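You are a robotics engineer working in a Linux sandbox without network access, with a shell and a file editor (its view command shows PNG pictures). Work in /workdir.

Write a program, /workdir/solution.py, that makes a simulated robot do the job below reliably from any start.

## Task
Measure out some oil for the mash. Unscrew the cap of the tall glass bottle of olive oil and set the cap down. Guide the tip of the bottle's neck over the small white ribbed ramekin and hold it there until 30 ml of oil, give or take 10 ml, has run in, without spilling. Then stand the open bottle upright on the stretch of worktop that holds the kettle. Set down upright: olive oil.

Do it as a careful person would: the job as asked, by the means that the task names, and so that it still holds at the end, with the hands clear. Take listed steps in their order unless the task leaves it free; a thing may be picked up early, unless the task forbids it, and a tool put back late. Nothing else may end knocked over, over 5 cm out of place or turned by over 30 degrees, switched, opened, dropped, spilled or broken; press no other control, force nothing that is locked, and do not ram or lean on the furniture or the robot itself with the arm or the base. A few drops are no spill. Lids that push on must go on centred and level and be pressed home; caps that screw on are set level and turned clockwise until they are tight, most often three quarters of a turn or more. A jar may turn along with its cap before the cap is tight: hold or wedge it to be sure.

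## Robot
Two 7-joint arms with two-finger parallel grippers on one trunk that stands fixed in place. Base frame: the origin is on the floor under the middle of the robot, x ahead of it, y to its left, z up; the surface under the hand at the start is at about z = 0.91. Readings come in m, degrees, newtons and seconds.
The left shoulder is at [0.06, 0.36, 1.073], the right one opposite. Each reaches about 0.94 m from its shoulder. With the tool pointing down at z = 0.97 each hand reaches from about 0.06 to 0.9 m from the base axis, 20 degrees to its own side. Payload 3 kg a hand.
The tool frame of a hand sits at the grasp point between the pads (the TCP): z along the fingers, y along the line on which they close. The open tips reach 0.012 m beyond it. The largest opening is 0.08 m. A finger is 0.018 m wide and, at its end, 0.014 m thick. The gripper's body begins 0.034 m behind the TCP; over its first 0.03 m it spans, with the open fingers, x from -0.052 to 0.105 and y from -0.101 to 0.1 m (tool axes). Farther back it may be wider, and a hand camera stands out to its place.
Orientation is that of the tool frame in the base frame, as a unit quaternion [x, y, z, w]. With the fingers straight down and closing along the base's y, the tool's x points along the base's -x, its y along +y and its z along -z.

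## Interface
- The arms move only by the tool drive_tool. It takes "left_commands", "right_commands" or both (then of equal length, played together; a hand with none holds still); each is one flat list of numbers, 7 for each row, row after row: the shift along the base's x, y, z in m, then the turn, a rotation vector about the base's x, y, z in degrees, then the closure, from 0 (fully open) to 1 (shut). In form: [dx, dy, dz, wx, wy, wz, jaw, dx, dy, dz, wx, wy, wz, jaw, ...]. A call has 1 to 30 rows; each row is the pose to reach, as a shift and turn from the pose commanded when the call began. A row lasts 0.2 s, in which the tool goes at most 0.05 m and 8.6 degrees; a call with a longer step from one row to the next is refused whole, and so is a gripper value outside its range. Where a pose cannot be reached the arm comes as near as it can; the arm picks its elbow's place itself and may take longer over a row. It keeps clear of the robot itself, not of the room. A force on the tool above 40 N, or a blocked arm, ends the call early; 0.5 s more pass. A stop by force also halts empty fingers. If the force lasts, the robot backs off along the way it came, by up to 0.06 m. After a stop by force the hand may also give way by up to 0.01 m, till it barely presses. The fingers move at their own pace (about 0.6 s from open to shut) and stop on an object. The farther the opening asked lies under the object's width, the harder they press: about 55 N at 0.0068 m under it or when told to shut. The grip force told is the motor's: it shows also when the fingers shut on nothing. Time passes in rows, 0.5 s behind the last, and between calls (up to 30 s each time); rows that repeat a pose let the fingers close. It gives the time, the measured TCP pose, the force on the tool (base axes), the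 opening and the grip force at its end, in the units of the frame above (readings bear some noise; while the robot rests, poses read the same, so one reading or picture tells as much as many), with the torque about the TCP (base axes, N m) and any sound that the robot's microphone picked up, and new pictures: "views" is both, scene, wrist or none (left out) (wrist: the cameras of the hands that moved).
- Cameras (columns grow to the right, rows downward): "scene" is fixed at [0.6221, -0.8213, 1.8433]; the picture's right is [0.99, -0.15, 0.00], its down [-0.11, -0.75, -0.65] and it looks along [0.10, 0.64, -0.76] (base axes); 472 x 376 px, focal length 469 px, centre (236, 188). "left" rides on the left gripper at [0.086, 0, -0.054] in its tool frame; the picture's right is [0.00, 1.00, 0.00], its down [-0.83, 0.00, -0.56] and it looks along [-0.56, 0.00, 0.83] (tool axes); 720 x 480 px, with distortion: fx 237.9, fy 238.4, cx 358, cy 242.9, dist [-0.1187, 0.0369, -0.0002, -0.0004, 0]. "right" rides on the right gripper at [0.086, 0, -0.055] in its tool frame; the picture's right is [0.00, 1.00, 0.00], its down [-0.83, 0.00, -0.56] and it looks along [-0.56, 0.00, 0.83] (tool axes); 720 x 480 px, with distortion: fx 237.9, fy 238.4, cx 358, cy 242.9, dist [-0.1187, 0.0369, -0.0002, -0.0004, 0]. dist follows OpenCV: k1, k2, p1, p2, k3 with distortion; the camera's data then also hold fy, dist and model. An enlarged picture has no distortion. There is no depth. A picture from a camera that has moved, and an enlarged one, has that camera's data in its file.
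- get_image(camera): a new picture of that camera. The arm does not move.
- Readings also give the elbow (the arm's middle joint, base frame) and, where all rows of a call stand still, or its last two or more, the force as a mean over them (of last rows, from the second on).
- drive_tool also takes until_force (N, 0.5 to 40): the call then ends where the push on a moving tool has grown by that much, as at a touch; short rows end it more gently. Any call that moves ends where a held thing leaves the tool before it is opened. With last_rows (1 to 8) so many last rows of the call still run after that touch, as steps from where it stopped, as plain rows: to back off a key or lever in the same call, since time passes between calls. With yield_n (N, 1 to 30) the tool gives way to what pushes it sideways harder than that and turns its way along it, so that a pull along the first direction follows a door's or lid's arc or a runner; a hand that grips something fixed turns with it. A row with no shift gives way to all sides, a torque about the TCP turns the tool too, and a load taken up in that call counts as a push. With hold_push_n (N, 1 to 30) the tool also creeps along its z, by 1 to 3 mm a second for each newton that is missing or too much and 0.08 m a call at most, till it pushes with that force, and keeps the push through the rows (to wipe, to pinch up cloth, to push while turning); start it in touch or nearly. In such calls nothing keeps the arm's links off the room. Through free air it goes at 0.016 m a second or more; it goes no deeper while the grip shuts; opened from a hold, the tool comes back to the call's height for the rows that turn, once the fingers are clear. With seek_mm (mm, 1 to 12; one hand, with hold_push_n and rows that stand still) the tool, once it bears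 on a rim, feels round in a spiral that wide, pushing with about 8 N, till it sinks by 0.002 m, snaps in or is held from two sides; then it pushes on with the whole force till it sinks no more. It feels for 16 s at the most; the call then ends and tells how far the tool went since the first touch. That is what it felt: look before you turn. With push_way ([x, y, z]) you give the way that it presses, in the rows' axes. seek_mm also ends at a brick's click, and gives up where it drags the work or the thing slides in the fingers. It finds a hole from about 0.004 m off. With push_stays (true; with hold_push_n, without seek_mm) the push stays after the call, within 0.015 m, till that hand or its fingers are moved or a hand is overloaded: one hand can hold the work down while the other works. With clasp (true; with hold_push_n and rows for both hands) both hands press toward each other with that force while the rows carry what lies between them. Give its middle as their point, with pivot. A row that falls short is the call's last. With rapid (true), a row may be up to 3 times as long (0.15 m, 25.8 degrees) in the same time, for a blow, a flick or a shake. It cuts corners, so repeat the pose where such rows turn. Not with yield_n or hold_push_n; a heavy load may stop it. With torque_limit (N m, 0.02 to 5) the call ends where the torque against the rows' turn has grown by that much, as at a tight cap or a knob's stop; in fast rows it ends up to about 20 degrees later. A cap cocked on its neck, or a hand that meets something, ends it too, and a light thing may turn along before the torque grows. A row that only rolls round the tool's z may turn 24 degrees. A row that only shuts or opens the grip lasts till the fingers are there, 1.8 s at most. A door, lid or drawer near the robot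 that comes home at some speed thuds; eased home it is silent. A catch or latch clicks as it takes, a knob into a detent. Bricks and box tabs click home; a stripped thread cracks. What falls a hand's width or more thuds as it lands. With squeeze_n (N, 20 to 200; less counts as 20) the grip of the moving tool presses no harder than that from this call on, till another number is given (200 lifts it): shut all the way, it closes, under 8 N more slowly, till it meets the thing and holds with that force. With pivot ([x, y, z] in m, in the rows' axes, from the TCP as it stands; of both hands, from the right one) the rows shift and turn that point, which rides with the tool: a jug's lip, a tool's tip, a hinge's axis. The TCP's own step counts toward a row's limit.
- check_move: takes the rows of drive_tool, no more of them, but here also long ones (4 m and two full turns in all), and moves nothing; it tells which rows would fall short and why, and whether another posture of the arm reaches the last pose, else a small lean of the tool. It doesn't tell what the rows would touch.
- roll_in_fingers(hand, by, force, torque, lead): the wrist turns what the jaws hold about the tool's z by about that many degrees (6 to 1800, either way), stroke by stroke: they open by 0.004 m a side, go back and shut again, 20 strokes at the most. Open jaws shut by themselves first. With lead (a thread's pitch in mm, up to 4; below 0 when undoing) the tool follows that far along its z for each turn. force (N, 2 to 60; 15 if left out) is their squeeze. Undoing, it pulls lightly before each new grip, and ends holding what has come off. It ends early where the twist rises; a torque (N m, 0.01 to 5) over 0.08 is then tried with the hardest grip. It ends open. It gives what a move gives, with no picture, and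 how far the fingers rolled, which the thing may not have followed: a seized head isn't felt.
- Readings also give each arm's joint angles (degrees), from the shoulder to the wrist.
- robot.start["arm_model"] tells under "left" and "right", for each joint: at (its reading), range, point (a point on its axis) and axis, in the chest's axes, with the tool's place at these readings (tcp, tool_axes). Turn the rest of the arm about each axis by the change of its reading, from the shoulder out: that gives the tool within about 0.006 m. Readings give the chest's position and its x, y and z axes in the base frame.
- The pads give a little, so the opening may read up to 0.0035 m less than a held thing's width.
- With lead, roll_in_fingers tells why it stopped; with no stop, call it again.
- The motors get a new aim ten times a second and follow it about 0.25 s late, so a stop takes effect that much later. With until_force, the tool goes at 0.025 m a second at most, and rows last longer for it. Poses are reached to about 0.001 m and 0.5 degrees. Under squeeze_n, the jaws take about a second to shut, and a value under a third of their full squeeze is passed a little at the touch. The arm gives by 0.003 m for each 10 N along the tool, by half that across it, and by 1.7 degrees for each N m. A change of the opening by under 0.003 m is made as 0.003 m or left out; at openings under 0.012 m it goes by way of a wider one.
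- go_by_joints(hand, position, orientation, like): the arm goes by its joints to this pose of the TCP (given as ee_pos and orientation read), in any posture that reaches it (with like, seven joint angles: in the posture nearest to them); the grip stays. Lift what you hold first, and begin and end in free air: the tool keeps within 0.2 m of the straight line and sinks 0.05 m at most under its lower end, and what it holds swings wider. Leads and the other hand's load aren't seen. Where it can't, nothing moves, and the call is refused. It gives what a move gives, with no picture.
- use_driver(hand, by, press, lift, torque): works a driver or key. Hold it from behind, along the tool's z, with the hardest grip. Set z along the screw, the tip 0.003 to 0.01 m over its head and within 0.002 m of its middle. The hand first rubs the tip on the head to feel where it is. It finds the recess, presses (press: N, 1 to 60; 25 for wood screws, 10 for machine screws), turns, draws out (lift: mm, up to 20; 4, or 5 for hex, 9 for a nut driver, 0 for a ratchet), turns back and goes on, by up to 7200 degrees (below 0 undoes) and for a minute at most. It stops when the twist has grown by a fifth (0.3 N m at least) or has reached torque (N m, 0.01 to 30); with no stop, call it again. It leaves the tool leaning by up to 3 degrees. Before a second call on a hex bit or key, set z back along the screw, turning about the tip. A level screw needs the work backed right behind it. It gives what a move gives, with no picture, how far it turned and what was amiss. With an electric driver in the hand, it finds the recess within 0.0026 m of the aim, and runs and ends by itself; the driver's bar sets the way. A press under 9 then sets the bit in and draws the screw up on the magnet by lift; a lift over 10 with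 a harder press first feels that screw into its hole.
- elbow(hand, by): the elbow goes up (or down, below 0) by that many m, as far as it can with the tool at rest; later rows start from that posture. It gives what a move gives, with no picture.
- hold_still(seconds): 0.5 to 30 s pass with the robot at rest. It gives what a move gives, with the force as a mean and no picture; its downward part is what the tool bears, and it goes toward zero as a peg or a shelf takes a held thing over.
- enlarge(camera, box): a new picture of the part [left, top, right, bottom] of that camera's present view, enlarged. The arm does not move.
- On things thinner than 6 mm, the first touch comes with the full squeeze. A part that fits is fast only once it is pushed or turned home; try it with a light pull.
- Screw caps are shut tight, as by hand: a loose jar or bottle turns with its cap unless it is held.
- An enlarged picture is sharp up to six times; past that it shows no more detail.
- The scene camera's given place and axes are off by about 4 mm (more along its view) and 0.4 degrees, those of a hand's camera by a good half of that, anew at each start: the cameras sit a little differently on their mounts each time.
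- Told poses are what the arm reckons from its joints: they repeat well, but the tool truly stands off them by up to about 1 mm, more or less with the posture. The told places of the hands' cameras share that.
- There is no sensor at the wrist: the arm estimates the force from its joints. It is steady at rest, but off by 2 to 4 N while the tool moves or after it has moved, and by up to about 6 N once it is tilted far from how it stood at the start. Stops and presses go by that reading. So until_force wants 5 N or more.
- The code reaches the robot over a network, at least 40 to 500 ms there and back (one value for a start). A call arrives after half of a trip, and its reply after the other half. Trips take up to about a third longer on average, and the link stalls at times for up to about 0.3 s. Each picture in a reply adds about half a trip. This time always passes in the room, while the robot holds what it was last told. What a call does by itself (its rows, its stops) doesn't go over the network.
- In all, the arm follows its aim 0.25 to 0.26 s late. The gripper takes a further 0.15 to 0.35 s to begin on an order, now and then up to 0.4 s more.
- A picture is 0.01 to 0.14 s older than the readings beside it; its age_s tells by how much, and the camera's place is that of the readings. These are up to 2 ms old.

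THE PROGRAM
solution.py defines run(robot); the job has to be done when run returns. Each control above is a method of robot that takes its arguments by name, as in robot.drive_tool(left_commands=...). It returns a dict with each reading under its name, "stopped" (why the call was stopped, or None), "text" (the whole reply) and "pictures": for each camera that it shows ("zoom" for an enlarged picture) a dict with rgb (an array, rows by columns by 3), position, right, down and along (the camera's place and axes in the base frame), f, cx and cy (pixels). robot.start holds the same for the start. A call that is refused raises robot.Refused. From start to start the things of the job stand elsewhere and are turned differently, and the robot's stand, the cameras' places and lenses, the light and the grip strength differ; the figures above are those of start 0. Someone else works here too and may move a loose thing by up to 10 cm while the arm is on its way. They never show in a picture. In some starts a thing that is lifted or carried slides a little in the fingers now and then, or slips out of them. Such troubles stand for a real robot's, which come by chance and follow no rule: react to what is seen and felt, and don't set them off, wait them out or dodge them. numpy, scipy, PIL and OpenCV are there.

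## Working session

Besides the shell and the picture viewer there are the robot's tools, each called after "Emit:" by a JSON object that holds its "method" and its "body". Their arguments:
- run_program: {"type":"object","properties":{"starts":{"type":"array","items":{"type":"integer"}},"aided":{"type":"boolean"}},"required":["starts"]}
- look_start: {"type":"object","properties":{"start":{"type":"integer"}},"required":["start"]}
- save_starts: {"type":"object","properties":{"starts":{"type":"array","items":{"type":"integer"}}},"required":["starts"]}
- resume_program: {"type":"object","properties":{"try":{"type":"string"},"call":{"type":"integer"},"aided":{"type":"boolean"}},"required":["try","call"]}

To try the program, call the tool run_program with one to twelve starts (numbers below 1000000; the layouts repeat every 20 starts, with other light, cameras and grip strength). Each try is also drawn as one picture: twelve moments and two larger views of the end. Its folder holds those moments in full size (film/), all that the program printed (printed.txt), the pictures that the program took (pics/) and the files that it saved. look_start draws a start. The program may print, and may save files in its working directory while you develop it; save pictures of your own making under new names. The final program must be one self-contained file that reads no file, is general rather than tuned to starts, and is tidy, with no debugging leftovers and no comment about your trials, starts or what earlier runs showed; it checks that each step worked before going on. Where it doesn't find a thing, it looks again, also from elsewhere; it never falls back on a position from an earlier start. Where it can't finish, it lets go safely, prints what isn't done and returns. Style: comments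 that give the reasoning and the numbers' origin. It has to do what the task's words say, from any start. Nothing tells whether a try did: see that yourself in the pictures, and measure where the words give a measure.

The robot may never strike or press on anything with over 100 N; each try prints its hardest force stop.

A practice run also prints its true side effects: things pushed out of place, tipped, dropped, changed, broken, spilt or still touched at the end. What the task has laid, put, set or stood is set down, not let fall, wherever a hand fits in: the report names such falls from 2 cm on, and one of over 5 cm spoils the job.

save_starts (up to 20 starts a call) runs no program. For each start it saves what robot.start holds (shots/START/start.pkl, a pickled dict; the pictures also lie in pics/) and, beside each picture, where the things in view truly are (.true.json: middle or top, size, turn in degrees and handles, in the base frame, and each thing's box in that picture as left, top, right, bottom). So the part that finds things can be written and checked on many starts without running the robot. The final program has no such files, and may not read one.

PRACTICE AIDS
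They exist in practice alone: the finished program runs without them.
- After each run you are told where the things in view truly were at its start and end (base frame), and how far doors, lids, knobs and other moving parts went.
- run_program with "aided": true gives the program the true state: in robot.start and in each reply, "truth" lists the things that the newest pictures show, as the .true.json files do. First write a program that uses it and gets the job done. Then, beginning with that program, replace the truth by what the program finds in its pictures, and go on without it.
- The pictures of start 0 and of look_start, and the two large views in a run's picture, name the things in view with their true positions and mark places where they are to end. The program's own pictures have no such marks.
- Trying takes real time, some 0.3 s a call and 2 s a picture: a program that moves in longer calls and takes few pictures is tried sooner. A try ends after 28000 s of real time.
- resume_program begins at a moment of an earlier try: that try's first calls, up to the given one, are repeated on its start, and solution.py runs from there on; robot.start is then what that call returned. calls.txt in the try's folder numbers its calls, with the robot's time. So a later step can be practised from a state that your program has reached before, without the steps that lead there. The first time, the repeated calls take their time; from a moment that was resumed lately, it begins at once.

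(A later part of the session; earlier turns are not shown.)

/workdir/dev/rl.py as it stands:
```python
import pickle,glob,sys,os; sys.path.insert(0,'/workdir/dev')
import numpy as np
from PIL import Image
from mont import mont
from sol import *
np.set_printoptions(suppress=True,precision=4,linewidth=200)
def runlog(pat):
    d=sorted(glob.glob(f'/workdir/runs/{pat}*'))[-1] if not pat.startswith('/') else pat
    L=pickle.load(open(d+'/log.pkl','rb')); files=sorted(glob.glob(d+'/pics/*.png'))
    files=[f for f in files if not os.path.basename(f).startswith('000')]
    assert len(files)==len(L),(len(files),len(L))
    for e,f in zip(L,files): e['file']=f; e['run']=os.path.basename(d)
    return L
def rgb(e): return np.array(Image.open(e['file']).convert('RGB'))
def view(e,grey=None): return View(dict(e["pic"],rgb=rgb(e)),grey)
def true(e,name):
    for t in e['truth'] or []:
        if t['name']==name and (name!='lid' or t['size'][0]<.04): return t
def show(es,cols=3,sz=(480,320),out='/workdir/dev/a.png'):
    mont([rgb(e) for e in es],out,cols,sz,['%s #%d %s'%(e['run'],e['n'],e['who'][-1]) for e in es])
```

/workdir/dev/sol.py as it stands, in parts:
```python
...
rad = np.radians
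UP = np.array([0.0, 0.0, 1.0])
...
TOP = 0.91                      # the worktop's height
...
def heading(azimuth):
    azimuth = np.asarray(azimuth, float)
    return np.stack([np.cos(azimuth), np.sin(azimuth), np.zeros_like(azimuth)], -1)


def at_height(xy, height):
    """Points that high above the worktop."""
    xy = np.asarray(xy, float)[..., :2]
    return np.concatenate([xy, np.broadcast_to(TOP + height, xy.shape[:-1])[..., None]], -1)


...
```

```bash
cd /workdir; echo ------; cat dev/lev2.py; ls runs | tail -40
```

```text
------
from rl import *
import cv2
ims=[];lab=[]
for d in sorted(glob.glob('/workdir/runs/03[24]*')):
    L=runlog(d); txt=open(d+'/log.txt').read()
    es=[e for e in L if 'bottle_ahead' in e['who'] and true(e,'olive oil bottle') and e['pic']['position'][2]<TOP+.25]
    if len(es)<2 or d.endswith('56'): continue
    strips=[];lv=[]
    for e in (es[0],es[-1]):
        t=true(e,'olive oil bottle'); v=view(e); foot=at_height(t['centre'],0)
        n=heading(rad(t['yaw'])+np.arange(4)*np.pi/2); k=(n@(v.origin-foot)).argmax(); n=n[k]; s=np.cross(UP,n)
        if k%2: break
        hs=np.arange(.1,0,-.00025); us=np.arange(-.025,.025,.00025)
        P=foot-.028*n+hs[:,None,None]*UP+us[None,:,None]*s
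        strips.append(np.clip(255*(np.nan_to_num(v.sample(v.rgb,P))/255*1.8)**.7,0,255).astype(np.uint8))
        G=np.median(np.nan_to_num(v.sample(v.light,P))[:,60:140],1); g=G[:-12]-G[12:]; h=hs[6:-6]; ok=(h>.03)&(h<.085); lv.append(h[ok][g[ok].argmax()])
    if len(lv)<2: continue
    im=np.hstack(strips).copy()
    for i,l in enumerate(lv): im[int((.1-l)/.00025),i*200:i*200+40]=(255,0,0)
    import re; g=re.findall(r'DEV oil ([\d.]+)',txt)[-1]
    print(d[-11:],np.round(lv,4),'drop mm %.1f'%(1e3*(lv[0]-lv[1])),'ml %.0f'%((lv[0]-lv[1])*(.056**2-(4-np.pi)*.0125**2)*1e6),'gauge',g)
    ims.append(im); lab.append(d[-8:])
mont(ims,'/workdir/dev/a.png',5,(300,300),lab)
033_start45
033_start56
034_start46
034_start47
034_start48
034_start49
034_start50
034_start51
034_start52
034_start54
034_start55
034_start57
034_start58
034_start59
035_start100
035_start101
035_start102
035_start103
035_start104
035_start105
035_start106
035_start107
035_start108
035_start109
036_start60
036_start66
036_start68
036_start71
036_start76
036_start79
037_start110
037_start111
037_start112
037_start113
037_start114
037_start115
037_start116
037_start117
037_start118
037_start119
```

```bash
cd /workdir/dev && cat rl.py; cat shim.py; cat build.sh; ls src; python3 lev2.py; cat > lev3.py <<'E'
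from rl import *
for d in sorted(glob.glob('/workdir/runs/03[24]*')):
    L=runlog(d)
    es=[e for e in L if 'bottle_ahead' in e['who'] and true(e,'olive oil bottle') and e['pic']['position'][2]<TOP+.25]
    if len(es)<2 or d.endswith('56'): continue
    out=[]
    for e in (es[0],es[-1]):
        t=true(e,'olive oil bottle'); v=view(e); foot=at_height(t['centre'],0)
        n=heading(rad(t['yaw'])+np.arange(4)*np.pi/2); k=(n@(v.origin-foot)).argmax(); n=n[k]; s=np.cross(UP,n)
        r=v.origin-foot
        out.append('k%d d %.4f s %.4f h %.4f'%(k,r@n,r@s,r[2]))
    print(d[-11:],out)
E
python3 lev3.py
```

```text
import pickle,glob,sys,os; sys.path.insert(0,'/workdir/dev')
import numpy as np
from PIL import Image
from mont import mont
from sol import *
np.set_printoptions(suppress=True,precision=4,linewidth=200)
def runlog(pat):
    d=sorted(glob.glob(f'/workdir/runs/{pat}*'))[-1] if not pat.startswith('/') else pat
    L=pickle.load(open(d+'/log.pkl','rb')); files=sorted(glob.glob(d+'/pics/*.png'))
    files=[f for f in files if not os.path.basename(f).startswith('000')]
    assert len(files)==len(L),(len(files),len(L))
    for e,f in zip(L,files): e['file']=f; e['run']=os.path.basename(d)
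    return L
def rgb(e): return np.array(Image.open(e['file']).convert('RGB'))
def view(e,grey=None): return View(dict(e["pic"],rgb=rgb(e)),grey)
def true(e,name):
    for t in e['truth'] or []:
        if t['name']==name and (name!='lid' or t['size'][0]<.04): return t
def show(es,cols=3,sz=(480,320),out='/workdir/dev/a.png'):
    mont([rgb(e) for e in es],out,cols,sz,['%s #%d %s'%(e['run'],e['n'],e['who'][-1]) for e in es])


# ======== development shim: logs every call; never part of the final program ========
import pickle as _pk, sys as _sys, time as _time, traceback as _tb
_real_run = run
class _Proxy:
    def __init__(s, robot):
        s._r = robot; s.start = robot.start; s.Refused = robot.Refused; s.log = []; s.st = {}; s.n = 0; s.seen = {}; s.cpu = _time.process_time()
    def __getattr__(s, name):
        def f(**kw):
            s.n += 1; cpu = _time.process_time() - s.cpu
            who = [fr.name for fr in _tb.extract_stack()[:-1] if fr.name not in ('call', 'look', 'zoom', 'drive', 'move', 'shift', 'do', 'carry_on', 'run', '<lambda>', '<module>', '_run_code', '_run_module_as_main')][-3:]
            try:
                r = getattr(s._r, name)(**kw)
            except s.Refused as e:
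                print('#%d REFUSED %s %s %s %s' % (s.n, name, e, kw.get('hand'), np.round(kw.get('like', [])))); raise
            hand = kw.get('hand') or ('left' if 'left_commands' in kw else 'right' if 'right_commands' in kw else None)
            line = '#%d %s %s %s' % (s.n, r.get('time', ''), '/'.join(who), name[:5])
            if hand:
                line += ' %s %s F%s gap %.4f q%s' % (hand[0], r[hand + '_ee_pos'], r[hand + '_ft_force'], r[hand + '_finger_gap'], [round(x) for x in r[hand + '_joint angles']])
                if 'like' in kw: line += ' dq %.1f' % np.abs(np.array(kw['like']) - r[hand + '_joint angles']).max()
            else: line += ' ' + str(kw.get('camera', ''))
            if cpu > 1: line += ' cpu %.1f' % cpu
            if r.get('stopped'): line += ' STOP ' + r['stopped']
            extra = [l for l in r['text'].split('\n') if l.strip() and not l.startswith(('left_', 'right_', 'chest', 'time', 'taken', 'stops so', 'left joints allow', 'right joints allow', 'stopped')) and 'times; it has' not in l]
            if extra: line += ' TEXT ' + ' | '.join(extra)[:300]
            for t in r.get('truth') or []:
                if t['name'] in ('olive oil bottle', 'ramekin', 'tumbler') or (t['name'] == 'lid' and t['size'][0] < 0.04):
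                    v = (*t['centre'], t['yaw'], t.get('tilt', 0))
                    if s.seen.get(t['name']) != v: line += '\n      TRUE %s %s' % (t['name'], v); s.seen[t['name']] = v
            print(line); s.st.update({k: v for k, v in r.items() if k not in ('pictures', 'truth', 'text')})
            for c, p in (r.get('pictures') or {}).items():
                s.log.append(dict(n=s.n, who=who, camera=kw.get('camera', c), kind=c, pic={k: v for k, v in p.items() if k != 'rgb'}, truth=r.get('truth'),
                                  state=dict(s.st)))
            s.cpu = _time.process_time()
            return r
        return f
def run(robot):
    np.set_printoptions(suppress=True, precision=4, linewidth=200)
    proxy = _Proxy(robot); out = _sys.stdout; _sys.stdout = open('log.txt', 'w')
    try:
        _real_run(proxy)
    except Exception:
        _tb.print_exc(file=_sys.stdout)
    finally:
        _pk.dump(proxy.log, open('log.pkl', 'wb'))
        _sys.stdout.close(); _sys.stdout = out
        print(*[l[:160] for l in open('log.txt').read().split('\n') if l and not l.startswith(('#', 'DEV', '  '))][-6:], sep='\n')
#!/bin/sh
# dev build: sources + logging shim -> solution.py ; "final" leaves the shim and DEV lines out; "inject a,b" adds faults
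cd /workdir; cat dev/src/*.py > dev/sol.py
if [ "$1" = final ]; then grep -v DEV dev/sol.py > solution.py; else cat dev/sol.py dev/shim.py > solution.py; fi
if [ "$1" = inject ]; then sed "s/FAULTS_HERE/'$2'.split(',')/" dev/inject.py >> solution.py; fi
python3 -c "import ast;ast.parse(open('/workdir/solution.py').read())"
00_head.py
10_geom.py
20_arm.py
30_world.py
40_vision.py
50_plan.py
60_rig.py
70_job.py
032_start38 [0.045  0.0312] drop mm 13.8 ml 41 gauge 29.6
032_start43 [0.0445 0.034 ] drop mm 10.5 ml 32 gauge 30.5
032_start53 [0.0575 0.0502] drop mm 7.3 ml 22 gauge 29.6
032_start73 [0.0487 0.0352] drop mm 13.5 ml 41 gauge 29.6
034_start47 [0.0585 0.05  ] drop mm 8.5 ml 26 gauge 29.2
034_start50 [0.0607 0.049 ] drop mm 11.8 ml 35 gauge 29.6
034_start55 [0.0455 0.0342] drop mm 11.3 ml 34 gauge 29.6
032_start38 ['k2 d 0.1323 s 0.0082 h 0.2067', 'k2 d 0.1319 s 0.0005 h 0.2064']
032_start39 ['k3 d 0.1315 s -0.0082 h 0.2067', 'k3 d 0.1319 s -0.0007 h 0.2061']
032_start40 ['k3 d 0.1282 s 0.0033 h 0.2066', 'k3 d 0.1319 s 0.0015 h 0.2056']
032_start41 ['k3 d 0.1241 s 0.0033 h 0.2059', 'k3 d 0.1260 s -0.0005 h 0.2064']
032_start42 ['k3 d 0.1292 s 0.0091 h 0.2072', 'k3 d 0.1302 s -0.0008 h 0.2067']
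032_start43 ['k2 d 0.1322 s 0.0039 h 0.2059', 'k2 d 0.1280 s 0.0004 h 0.2053']
032_start44 ['k1 d 0.1298 s 0.0021 h 0.2062', 'k1 d 0.1243 s 0.0057 h 0.2064']
032_start53 ['k0 d 0.1311 s -0.0042 h 0.2061', 'k0 d 0.1298 s -0.0027 h 0.2070']
032_start73 ['k0 d 0.1286 s -0.0023 h 0.2063', 'k0 d 0.1304 s 0.0033 h 0.2062']
034_start46 ['k3 d 0.1260 s 0.0070 h 0.2061', 'k3 d 0.1294 s 0.0041 h 0.2068']
034_start47 ['k0 d 0.1245 s 0.0043 h 0.2064', 'k0 d 0.1233 s -0.0013 h 0.2072']
034_start48 ['k1 d 0.1334 s 0.0040 h 0.2061', 'k1 d 0.1313 s -0.0032 h 0.2058']
034_start49 ['k1 d 0.1273 s 0.0010 h 0.2051', 'k1 d 0.1258 s -0.0019 h 0.2058']
034_start50 ['k0 d 0.1260 s -0.0001 h 0.2065', 'k0 d 0.1284 s 0.0009 h 0.2133']
034_start51 ['k1 d 0.1325 s -0.0018 h 0.2048', 'k1 d 0.1288 s -0.0006 h 0.2048']
034_start52 ['k3 d 0.1314 s -0.0055 h 0.2059', 'k3 d 0.1311 s -0.0012 h 0.2058']
034_start54 ['k3 d 0.1291 s 0.0068 h 0.2064', 'k3 d 0.1334 s -0.0002 h 0.2059']
034_start55 ['k0 d 0.1251 s 0.0017 h 0.2058', 'k0 d 0.1302 s -0.0023 h 0.2067']
034_start57 ['k3 d 0.1292 s 0.0082 h 0.2062', 'k3 d 0.1273 s 0.0008 h 0.2125']
034_start58 ['k1 d 0.1302 s 0.0036 h 0.2066', 'k1 d 0.1282 s -0.0019 h 0.2161']
034_start59 ['k2 d 0.1317 s 0.0057 h 0.2060', 'k3 d 0.1295 s 0.0000 h 0.2118']
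```

```bash
cd /workdir/dev && cat src/70_job.py
```

```text
# =================================================================================================
# The job
# =================================================================================================

CAMERAS = ("right", "left", "scene")    # in the order of trust: the right hand is nearest to the worktop
EMPTY = 0.015                   # fingers that read less than this hold nothing
FIRST_TILT, LAST_TILT = 80.0, 104.0     # degrees: the shoulder holds the oil back at first, and nothing at last


def region(low, high, height):
    """Points that span a rectangle of the worktop and the air above it up to that height."""
    return np.array([at_height([x, y], z) for x in np.linspace(low[0], high[0], 3)
                     for y in np.linspace(low[1], high[1], 3) for z in (0, height)])


class Gauge:
    """A resting hand's camera on the ramekin."""

    def __init__(self, rig, eye, xy):
        self.rig, self.eye = rig, eye
        self.box = rig.box(eye, region(xy - 0.06, xy + 0.06, RAMEKIN_HEIGHT))
        view = rig.look(eye, self.box)
        ring, score = find_ramekin(view, xy - 0.016, xy + 0.016)
        # The ring is found to 5 mm only, which is more than the rim's fit can bridge from one start.
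        starts = at_height(ring + grid([-0.004] * 2, [0.004] * 2, 0.004), RAMEKIN_HEIGHT - RIM_BEAD)
        self.rim, share = max((fit_rim(view, start) for start in starts), key=lambda fit: fit[1])
        sight = self.rim - view.origin
        self.place = (view.origin + sight * (starts[0] - view.origin)[2] / sight[2])[:2]
        print(f"DEV gauge {self.rim} {score:.2f} {share:.2f} {self.place}")
        # A little less will do here: the rim's fit is a second witness.
        if score < 0.9 * SEEN_RAMEKIN or share < 0.5:
            raise Changed("the ramekin is no longer where it stood")

    def look(self, screen):
        """A new picture, which must show the ramekin in its place unless the hull `screen` hides it."""
        view = self.rig.look(self.eye, self.box)
        if len(unscreened(view.origin, self.rim + circle(RAMEKIN_RADIUS, 0, 30), screen)) > 20:
            # The ring, of which a third may be hidden, tells a large move and the rim's fit a small one.
            ring, score = find_ramekin(view, self.place - 0.014, self.place + 0.014)
            shift = np.linalg.norm(np.cross(fit_rim(view, self.rim)[0] - self.rim, unit(self.rim - view.origin)))
            if score < 0.7 * SEEN_RAMEKIN or np.linalg.norm(ring - self.place) > 0.01 or shift > 0.002:
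                print(f"DEV gauge look {ring - self.place} {score:.2f} {shift:.4f}")
                raise Changed("the ramekin has been moved")
        return view

    def read(self, screen, before):
        """The millilitres in the ramekin.  Oil does not vanish, but its colour may fade out of sight."""
        oil = read_oil(self.look(screen), self.rim, screen)
        if oil is None:
            raise Changed("the hand hides the oil")
        return oil if oil > before / 2 else before


class Job:
    def __init__(self, robot):
        self.rig, self.planner = Rig(robot), Planner(robot.start)
        self.world = self.home = None
        self.holder = self.hold = None      # the hand that has the bottle, and its Hold
        self.camera_bias = None             # how far off that hand's camera sees the bottle's shoulder
        self.cap_hand = None
        self.oil, self.regrips = 0.0, 0
        self.next_tilt = FIRST_TILT         # where metering starts, or goes on after a pause
        self.unscrewed = self.cap_down = self.poured = self.stood = False

    def open_steps(self):
        steps = {"unscrewing the cap": self.unscrewed, "setting the cap down": self.cap_down,
                 f"measuring the oil ({self.oil:.0f} ml so far)": self.poured, "standing the bottle": self.stood}
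        return [step for step, done in steps.items() if not done]

    def do(self):
        self.survey()
        for attempt in range(25):
            try:
                if attempt:
                    self.take_stock()
                return self.carry_on()
            except Changed as change:
                print(f"Planning anew: {change}.")
        raise Failed("the scene kept changing")

    def carry_on(self):
        """Do the steps that are still open."""
        if self.cap_hand:           # before all else: the steps below count on that hand being free
            self.set_cap_down()
        if self.holder:
            self.right_bottle()
            if self.hold is NECK or self.wants_new_grip():
                self.regrips += 1
                self.stand_bottle()
        if not self.holder and not self.stood:
            self.take_bottle()
        if not self.unscrewed:
            self.unscrew()
            self.set_cap_down()
        if not self.poured:
            self.pour()
        if self.holder:
            self.stand_bottle()

    def take_stock(self):
        """After a surprise: see what the hands still hold and where the loose things are."""
        if self.holder and self.rig.gap(self.holder) < EMPTY:
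            hand, pose = self.holder, self.rig.pose(self.holder)
            self.world = replace(self.world, bottle=self.hold.foot(*pose)[:2])
            self.holder = self.hold = None
            # The bottle stands beside the shut fingers, which would knock it over if they opened here.
            self.rig.move(hand, [backed_off(pose)], 0.01)
            self.rig.jaws(hand, 0.08)
        if self.cap_hand and self.rig.gap(self.cap_hand) < EMPTY:
            print("The cap fell instead of being set down.")
            hand, self.cap_hand = self.cap_hand, None
            self.rig.jaws(hand, 0.08)
            self.locate_cap()
        if not self.holder:
            last_seen = self.world.unsure[0] if self.world.unsure else self.world.bottle
            self.locate_bottle(last_seen - DRIFT, last_seen + DRIFT)
            self.stood = self.poured and self.world.inside_stretch(self.world.bottle) > 0.04
        self.locate_ramekin(self.world.ramekin - DRIFT, self.world.ramekin + DRIFT)

    def clear_away(self):
        """Set down whatever the hands still hold and draw them back, as far as that can be done."""
        def bottle():
            if self.holder:
                self.right_bottle()
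                self.stand_bottle()

        def cap():
            if self.cap_hand:
                self.set_cap_down()

        for step in (cap, bottle, bottle, cap, lambda: self.park("left"), lambda: self.park("right")):
            try:
                step()
            except (Failed, Changed, self.rig.robot.Refused) as reason:
                print(f"While clearing away: {reason}.")

    # ---- Moving ----

    def postures(self):
        return {hand: self.rig.posture(hand) for hand in OTHER}

    def load(self, hand):
        return self.hold.balls if hand == self.holder else HELD_CAP if hand == self.cap_hand else None

    def hull(self, hand):
        return self.planner.hull(hand, self.rig.posture(hand), self.load(hand))

    def travel(self, hand, goal, check=None, reroutes=5):
        """Take a hand to a posture through free air, with a check after each hop; whether there was a way."""
        q, arm = self.rig.posture(hand), self.planner.arms[hand]
        way = self.planner.route(hand, q, goal, self.world, self.load(hand), self.hull(OTHER[hand]))
        if way is None:
            return False
        # In hops of 45 degrees at most the arm has no other way to choose than the planned one.
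        hops = [hop for start, end in zip([q] + way, way)
                for hop in np.linspace(start, end, 2 + int(np.abs(end - start).max() / rad(45)))[1:]]
        while hops:
            if check and self.stride_near_bottle(arm, q, hops[0]) > 0.08:
                hops.insert(0, (q + hops[0]) / 2)
                continue
            q = hops.pop(0)
            self.rig.hop(hand, arm, q)
            if check:
                check()
            # While joint 2 is near zero the robot trades joint 1 for joint 3, which would bend the way ahead.
            if hops and reroutes and np.abs(self.rig.posture(hand) - q).max() > rad(15):
                return self.travel(hand, goal, check, reroutes - 1)
        return True

    def stride_near_bottle(self, arm, start, end):
        """How far, between two postures, those parts of an arm go that the bottle could be moved up to."""
        balls = arm.balls(np.linspace(start, end, 9))
        near = ((np.linalg.norm(balls[..., :2] - self.world.bottle, axis=-1) - arm.RADII < BOTTLE_HALF + DRIFT)
                & (balls[..., 2] - arm.RADII < TOP + CAP_TOP))
        return (np.linalg.norm(balls[-1] - balls[0], axis=1) * near.any(0)).max()

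    def park(self, hand):
        """Take a hand back to where it overlooks the worktop; whether it has moved."""
        away = self.world and self.planner.arms[hand].apart(self.rig.posture(hand), self.home[hand]) > 0.05
        return away and self.travel(hand, self.home[hand])

    # ---- Finding things ----

    def survey(self):
        # Half a metre up, under the wall cupboard, each camera has the whole worktop.  The stands further
        # back are for looking again.
        for x, z, pitch in ((0.45, 1.45, 78), (0.36, 1.45, 68), (0.4, 1.55, 78)):
            views = self.overlook(x, z, rad(pitch))
            corners = [corner for corner, score in map(find_corner, views) if score > SEEN_CORNER]
            if corners:
                low, high = corners[0] + 0.02, corners[0] + STRETCH
                kettle, score = find_kettle(views[:2], low + [0.2, 0], high - 0.07)
                if score > SEEN_KETTLE:
                    break
        else:
            raise Failed("the worktop with the kettle was not found")
        for camera, view in zip(CAMERAS, views):
            self.rig.greys[camera] = np.nanmedian(view.sample(view.log, at_height(grid(low, high, 0.01), 0)), 0)
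        self.world, self.home = World(corners[0], kettle, unsure=((low + high) / 2, 0.3)), self.postures()
        high = high - [0.2, 0]      # behind that stand only the kettle and the washing-up things
        self.locate_tumbler(low, high)
        self.locate_bottle(low - 0.02, high)
        self.locate_ramekin(low, high)

    def overlook(self, x, z, pitch):
        """Bring both hands' cameras side by side to that place; the worktop in each of the CAMERAS."""
        axes, rows = tool_axes(0.0, pitch, np.pi), {}
        for hand, y in (("left", 0.12), ("right", -0.28)):
            position, start_axes = self.rig.pose(hand)
            goal, turn = np.array([x, y, z]) - axes @ CAMERA_PLACE, turn_between(start_axes, axes)
            rows.update(self.rig.rows(hand, [(position + (goal - position) * k,
                                              Rotation.from_rotvec(turn * k).as_matrix() @ start_axes)
                                             for k in np.linspace(0.1, 1, 10)]))
        self.rig.call("drive_tool", **rows)
        ahead = np.concatenate([region([0.44, -0.52], [1.1, 0.26], 0), [[0.9, -0.1, 1.2]]])
        return [self.rig.zoom(hand, ahead) for hand in CAMERAS[:2]] + [self.rig.first_views["scene"]]

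    def sees(self, camera, points):
        screen = [np.concatenate(parts) for parts in zip(*(self.hull(hand) for hand in OTHER if hand != camera))]
        eye = self.rig.camera_place(camera)
        return (self.rig.frames(camera, points) and in_sight(points, eye[None], self.world, screen)[0]
                and len(unscreened(eye, points, screen)) == len(points))

    def cameras_on(self, points):
        """Cameras to look for a thing with: as they stand, then from above, then lower down from all sides.

        The scene camera is left out: it may look on at a flat angle, which leaves the distance open.
        """
        free = [hand for hand in CAMERAS[:2] if hand != self.holder]
        yield from (hand for hand in free if self.rig.frames(hand, points.mean(0)[None]))
        yield from (hand for hand in free if self.park(hand))
        for hand, side in zip(("right", "left") * 3, (25, -25, 70, -70, 45, -45)):
            if hand in free:
                other = self.hull(OTHER[hand])
                middle = at_height(self.world.unsure[0], 0.1) if self.world.unsure else points.mean(0)
                q = self.planner.viewpoint(hand, middle + circle(0.06, 0, 4), self.world, other, other,
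                                           self.rig.posture(hand), (0.3, 0.55), rad([25, 48]),
                                           rad([side - 20, side + 20]))
                if q is not None and self.travel(hand, q):
                    yield hand

    def locate_tumbler(self, low, high):
        """It is only in the way, and hard to see: two cameras have to agree on it."""
        area, views = region(low, high, TUMBLER_HEIGHT), []
        for camera in self.cameras_on(area):
            views.append(self.rig.zoom(camera, area))
            if len(views) > 1:
                xy, score = find_tumbler(views[-2:], low, high)
                print(f"DEV tumbler {camera} {xy} {score:.2f}")
                if score > SEEN_TUMBLER:
                    self.world = replace(self.world, tumbler=xy)
                    return

    def locate_bottle(self, low, high):
        self.world = replace(self.world, bottle=None, unsure=((low + high) / 2, (high - low).max() / 2))
        places = grid(low, high, 0.004)
        # The kettle's window can pass for a label.
        places = places[np.linalg.norm(places - self.world.kettle, axis=1) > KETTLE_RADIUS + 0.015]
        for camera in self.cameras_on(region(low, high, CAP_TOP)):
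            view = self.rig.zoom(camera, region(low - 0.03, high + 0.03, CAP_TOP))
            xy, score = (None, 0) if self.unscrewed else find_cap(view, low, high, CAP_TOP)
            if score > SEEN_CAP:
                self.world = replace(self.world, unsure=(xy, 0.06))
            else:
                xy = find_bottle(view, places)[0]
            view = self.rig.zoom(camera, region(xy - 0.05, xy + 0.05, CAP_TOP))
            xy, yaw, score = find_bottle(view, grid(xy - 0.015, xy + 0.015, 0.003))
            print(f"DEV bottle {camera} {xy} {np.degrees(yaw):.0f} {score:.2f}")
            if score > SEEN_LABEL:
                self.world = replace(self.world, bottle=xy, yaw=yaw, unsure=None)
                return
        raise Failed("the bottle was not found standing on the worktop")

    def locate_ramekin(self, low, high):
        for camera in self.cameras_on(region(low, high, RAMEKIN_HEIGHT)):
            view = self.rig.zoom(camera, region(low - 0.05, high + 0.05, RAMEKIN_HEIGHT))
            xy = find_ramekin(view, low, high)[0]
            view = self.rig.zoom(camera, region(xy - 0.06, xy + 0.06, RAMEKIN_HEIGHT))
            xy, score = find_ramekin(view, xy - 0.01, xy + 0.01)
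            print(f"DEV ramekin {camera} {xy} {score:.2f}")
            if score > SEEN_RAMEKIN:
                self.world = replace(self.world, ramekin=xy)
                return
< truncated lines 286-400 >
...n front of the hand")
        # The distance it judges no better than it was known before: take the mean.
        return xy - ahead * (ahead @ (xy - known)) / 2

    def azimuth(self):
        ahead = self.rig.pose(self.holder)[1][:, 2]
        return np.arctan2(ahead[1], ahead[0])

    def has_slid(self):
        """Look how the bottle sits in the fingers, and take that over if it is clearly not as before."""
        if self.rig.gap(self.holder) < EMPTY:
            raise Changed("the bottle slipped out of the fingers")
        if self.hold is NECK:       # the bead under the cap rests on the fingers
            return False
        seen, score = find_shoulder(self.rig.look(self.holder), self.rig.pose(self.holder),
                                    self.hold.point(SHOULDER)[::2] + self.camera_bias)
        above, ahead = seen - self.camera_bias
        # A shift along the fingers comes mostly of a turn about the pads, and in part of a creep.
        pitch = np.arctan2(0.75 * (BODY.short - ahead), above)
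        hold = Hold(SHOULDER - above, ahead + above * np.tan(pitch), pitch, BODY.width)
        print(f"DEV hold {hold.height:.4f} {hold.short:.4f} {np.degrees(hold.pitch):.1f} {score:.2f}")
        # That tells the mouth's place to 4 mm; the ramekin leaves 25 mm to spare on all sides.
        if score < SEEN_GLASS or np.linalg.norm(hold.point(BOTTLE_HEIGHT) - self.hold.point(BOTTLE_HEIGHT)) < 0.01:
            return False
        self.hold = hold
        return True

    def wants_new_grip(self):
        """A bottle that has slid 25 mm or is working out of the finger tips might not bear another slide."""
        askew = self.hold.height > BODY.height + 0.025 or abs(self.hold.pitch) > rad(7)
        return askew and not self.poured and self.regrips < 4

    def carry(self, goal, detour, gauge=None):
        """Lift the bottle and take it to above the goal, in short legs so that a slide is soon noticed."""
        hand, (lift, bend) = self.holder, detour
        start = self.rig.pose(hand)
        for pose in through(start, carry_corners(start, goal, self.hold.height + lift, bend), 0.05, rad(20)):
            self.rig.move(hand, [pose], 0.012, rad(4))
            if self.has_slid():
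                raise Changed("the bottle slid in the fingers")
            if gauge:
                gauge.look(self.hull(hand))
            else:
                self.check_ramekin(OTHER[hand])

    def put_down(self):
        """Set the bottle upright where it is, lower it until it stands, let go and draw back."""
        self.has_slid()
        hand, hold = self.holder, self.hold
        foot = hold.foot(*self.rig.pose(hand))
        position, axes = hold.pose(foot, self.azimuth())
        self.rig.move(hand, [(position + UP * np.clip(foot[2] - TOP, 0.006, 0.02), axes)], 0.006, rad(2))
        # 8 N is well above the force reading's wander; at 1.5 mm a row the late stop adds little.
        if not self.rig.touch_down(hand, hold.height - 0.015, 0.0015, 8):
            raise Failed("the bottle found no ground")
        pose = self.rig.pose(hand)
        self.world = replace(self.world, bottle=hold.foot(*pose)[:2], yaw=self.world.yaw + self.azimuth())
        self.holder = self.hold = None
        self.rig.jaws(hand, hold.width + 0.006)     # a bottle that leans a little settles between the pads
        self.rig.jaws(hand, 0.08)
        self.rig.move(hand, [backed_off(pose)], 0.01)
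        self.world, self.stood = replace(self.world, bottle=self.bottle_ahead(hand, hold)), self.poured

    def stand_bottle(self):
        """Stand the bottle at the nearest roomy place on the kettle's worktop."""
        hand = self.holder
        move = self.planner.find(self.planner.stand, hand, self.rig.posture(hand), self.hold, self.world, least=0)
        if move is None:
            raise Failed("there is no room to stand the bottle")
        self.park(OTHER[hand])
        if move.detour:
            self.carry(self.hold.pose(move.place, move.azimuth), move.detour)
        self.put_down()

    # ---- The cap ----

    def unscrew(self):
        hand, arm = OTHER[self.holder], self.planner.arms[OTHER[self.holder]]
        xy = self.hold.foot(*self.rig.pose(self.holder))[:2]
        holding = self.planner.hull(self.holder, self.rig.posture(self.holder))
        q = self.planner.find(self.planner.unscrewing, hand, xy, self.world, holding, self.rig.posture(hand))
        if q is None:
            self.stand_bottle()
            raise Changed("the other hand has no room at the cap")
        low = arm.pose(q)
        q = arm.follow(q, straight(low, backed_off(low, CAP_LIFT)))[0][-1]
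        # Undoing turns the hand anticlockwise from above.  It first stands at the end of a stroke.
        quarter = np.eye(7)[6] * np.pi / 2 * np.sign(arm.chain(q)[3][6, 2])
        if not self.travel(hand, q + quarter):
            raise Changed("there is no way to the cap")
        # Two looks half a turn apart: the camera's mounting error cancels in their mean.
        seen = [self.look_at_cap(hand, xy, CAP_TOP)]
        position, axes = self.rig.pose(hand)
        self.rig.move(hand, [(position, Rotation.from_rotvec(-UP * turn).as_matrix() @ axes)
                             for turn in (np.pi / 2, np.pi)], turn=rad(8))
        seen.append(self.look_at_cap(hand, xy, CAP_TOP))
        print(f"DEV cap {seen[0]} {seen[1]} {xy}")
        if seen[0] is None or seen[1] is None:
            self.stand_bottle()
            raise Changed("the cap is not where the held bottle should have it")
        xy, axes = np.mean(seen, 0), self.rig.pose(hand)[1]
        self.rig.jaws(hand, 0.048)
        self.rig.move(hand, [(at_height(xy, CAP_GRIP_HEIGHT + height), axes) for height in (0.03, 0)], 0.008)
        # 20 N turns the cap; under a harder grip its knurls stay hooked on a pad.  The pitch is 3 mm.
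        for _ in range(3):
            stopped = self.rig.call("roll_in_fingers", hand=hand, by=-540, force=20, lead=-3)["stopped"] or ""
            if "come off" in stopped:
                break
        else:
            self.rig.shift(hand, UP * CAP_LIFT)
            raise Failed("the cap would not come off")
        self.unscrewed, self.cap_hand, self.rig.closure[hand] = True, hand, 1.0
        self.rig.jaws(hand, 0.0, squeeze_n=20)
        self.rig.move(hand, [(at_height(xy, CAP_GRIP_HEIGHT + CAP_LIFT), self.rig.pose(hand)[1])], 0.008)

    def look_at_cap(self, hand, xy, top):
        """Where this hand's camera sees the cap near that place, or None."""
        view = self.rig.zoom(hand, at_height(xy, top) + np.concatenate([circle(0.04, z, 6) for z in (-0.025, 0.005)]))
        seen, score = find_cap(view, xy - 0.02, xy + 0.02, top)
        print(f"DEV look_at_cap {seen} {score:.2f} {refine_cap(view, seen, top)}")
        # A lamp's reflection can take half of the gold, and so close there is nothing to mistake for it.
        return refine_cap(view, seen, top)[0] if score > 0.7 * SEEN_CAP else None

    def set_cap_down(self):
        hand, holder, planner = self.cap_hand, OTHER[self.cap_hand], self.planner
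        sweeps = [self.hull(holder)]
        plan = self.holder and planner.find(planner.watched_pour, holder, self.hold, self.world, self.postures())
        if plan:
            sweeps.insert(0, planner.hull(holder, plan[0].trail, self.hold.balls))
        for sweep in sweeps:
            q = planner.find(planner.cap_place, hand, self.world, sweeps[-1], sweep, self.rig.posture(hand))
            if q is not None and self.travel(hand, q):
                break
        else:
            raise Changed("there is no way to a place for the cap")
        xy = self.rig.pose(hand)[0][:2]
        # The hand hides what is under it, so it feels its way down to 11 mm above the cap's landing.
        if self.rig.touch_down(hand, 0.026, 0.004, 8):
            self.rig.shift(hand, UP * 0.05, 0.01)
            raise Changed("something stands where the cap was to go")
        if not self.rig.touch_down(hand, 0.004, 0.001, 5):
            raise Failed("the cap found no ground")
        self.cap_hand, self.world = None, replace(self.world, cap=xy)
        for _ in range(3):
            self.rig.jaws(hand, 0.05)
            low = self.rig.pose(hand)
            self.rig.shift(hand, UP * 0.008, 0.002)
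            self.rig.jaws(hand, 0.08)
            self.cap_down = self.look_at_cap(hand, xy, CAP_HEIGHT) is not None
            if self.cap_down:
                break
            # It clings to a pad: bring it back down and rub it off on the worktop.
            self.rig.jaws(hand, 0.05)
            self.rig.move(hand, [low], 0.002)
        self.rig.shift(hand, UP * 0.05, 0.01)
        self.cap_down = self.cap_down or self.locate_cap()

    # ---- Pouring ----

    def pour(self):
        hand, eye, planner = self.holder, OTHER[self.holder], self.planner
        plan, post = planner.find(planner.watched_pour, hand, self.hold, self.world, self.postures()) or (None, None)
        if post is None or not self.travel(eye, post):
            self.stand_bottle()
            raise Changed("the oil cannot be poured and watched from this grip")
        gauge = Gauge(self.rig, eye, self.world.ramekin)
        self.world = replace(self.world, ramekin=gauge.place)

        def tilted(degrees):
            return pour_pose(gauge.place, self.hold, plan.azimuth, plan.side * rad(degrees))

        def keep_mouth_over(degrees):
            """Make up for a slide of the bottle, if the rest of the pour still has room then."""
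            while self.has_slid():
                way = through(self.rig.pose(hand), [tilted(degrees), tilted(100)])
                if planner.play(hand, self.rig.posture(hand), way, self.world, self.hold.balls, self.hull(eye))[1] < 0:
                    raise Changed("the bottle slid in the fingers")
                self.rig.move(hand, [tilted(degrees)], 0.012)

        def tilt_to(degrees):
            way = [tilted(between) for between in np.arange(self.tilt() + 10, degrees, 10)] + [tilted(degrees)]
            self.rig.move(hand, way, 0.012, rad(4))
            gauge.look(self.hull(hand))
            keep_mouth_over(degrees)

        self.carry(tilted(1e-6), plan.detour, gauge)
        tilt_to(self.next_tilt - 12)
        self.oil = gauge.read(self.hull(hand), self.oil)
        for _ in range(4):
            if self.oil > DOSE - 5:     # topping up adds 5 to 10 ml at the least
                break
            tilt_to(self.next_tilt)
            try:
                self.meter(gauge, tilted, keep_mouth_over)
            finally:
                if self.rig.gap(hand) > EMPTY:
                    self.rig.drive(hand, through(self.rig.pose(hand), [tilted(self.tilt() - 14)], 0.02, rad(7)))
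            self.rig.call("hold_still", seconds=2.0)    # for the last drops, and for the oil to settle
            self.oil = gauge.read(self.hull(hand), self.oil)
            print(f"DEV oil {self.oil:.1f}")
        self.poured = abs(self.oil - DOSE) < 10
        if not self.poured:
            raise Failed(f"there are {self.oil:.0f} ml in the ramekin")
        self.right_bottle()

    def meter(self, gauge, tilted, keep_mouth_over):
        """Tilt on in small steps until oil runs, and hold until it is time to stop.

        The thick oil comes 2 to 3 s after the tilt allows it.  Each degree then lets out about 22 ml,
        at first 4 ml a second and ever more slowly.
        """
        hand, tilt, readings, stepped = self.holder, self.next_tilt, [], self.rig.state["time"]
        while tilt < LAST_TILT:
            now, oil = self.rig.state["time"], gauge.read(self.hull(hand), self.oil)
            rate = lead = 0.0
            if readings:
                then, before = next((entry for entry in readings[::-1] if now - entry[0] > 2.0), readings[0])
                rate = max(oil - before, 0) / (now - then)
                # A round takes 0.6 s and 2.5 trips over the link, and oil runs on for about one trip.
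                # With half a round on top, stopping now and after the next look miss by the same.
                period = min(now - readings[-1][0], 2.2)
                lead = (period - 0.6) / 2.5 + period / 2
            readings.append((now, oil))
            self.oil, self.next_tilt = oil, max(tilt - 1, FIRST_TILT)
            print(f"DEV t {now:.1f} tilt {tilt:.1f} {self.tilt():.2f} oil {oil:.1f} rate {rate:.1f} lead {lead:.1f}")
            if oil + rate * lead >= DOSE:
                break
            # With the bottle under half full, nothing runs before 89 degrees.
            if rate < 0.5 and (now - stepped > 3 or tilt < 89):
                if oil > DOSE - 5:      # it has all but stopped close enough: a step would bring 10 ml more
                    break
                step = np.interp(tilt, [83, 89], [1.5, 0.6])
                (p0, r0), (p1, r1) = tilted(tilt), tilted(tilt + step)
                row = [*(p1 - p0).tolist(), *np.degrees(turn_between(r0, r1)).tolist(), 1.0]
                self.rig.call("drive_tool", **{hand + "_commands": row * 3})
                tilt, stepped = tilt + step, self.rig.state["time"]
                if oil < 1:
                    keep_mouth_over(tilt)
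            else:
                self.rig.call("hold_still", seconds=0.5)

    def tilt(self):
        """How many degrees the hand that holds the bottle is rolled."""
        axes = self.rig.pose(self.holder)[1]
        return abs(np.degrees(np.arctan2(axes[2, 1], axes[2, 0])))

    def right_bottle(self):
        """Roll a tilted bottle upright, at first with its mouth staying where it is."""
        if self.tilt() < 5:
            return
        hand, azimuth = self.holder, self.azimuth()
        position, axes = self.rig.pose(hand)
        roll = rad(self.tilt()) * np.sign(-axes[2, 1])
        spot = position[:2] + stream_offset(self.hold, azimuth, roll)
        best = -np.inf
        for lift in (0, 0.03, 0.07):    # higher, if something has been moved to where the foot comes down
            poses = [pour_pose(spot, self.hold, azimuth, roll * share) for share in np.linspace(0.92, 1e-6, 12)]
            poses = [(p + UP * lift, r) for p, r in poses]
            room = self.planner.play(hand, self.rig.posture(hand), through((position, axes), poses),
                                     self.world, self.hold.balls)[1]
            if min(room, 0) > best + 0.003:
                way, best = poses, min(room, 0)
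        self.rig.move(hand, way, 0.015, rad(8))
        self.has_slid()


def run(robot):
    job = Job(robot)
    try:
        job.do()
    except Exception as reason:     # whatever went wrong, the hands still have to let go safely
        print(f"Giving up: {reason}.")
        import traceback; traceback.print_exc(file=__import__('sys').stdout)  # DEV
    job.clear_away()
    if job.open_steps():
        print(f"Not done: {'; '.join(job.open_steps())}.")
    else:
        print(f"Done: {job.oil:.0f} ml of oil are in the ramekin, and the open bottle stands on the worktop.")
```

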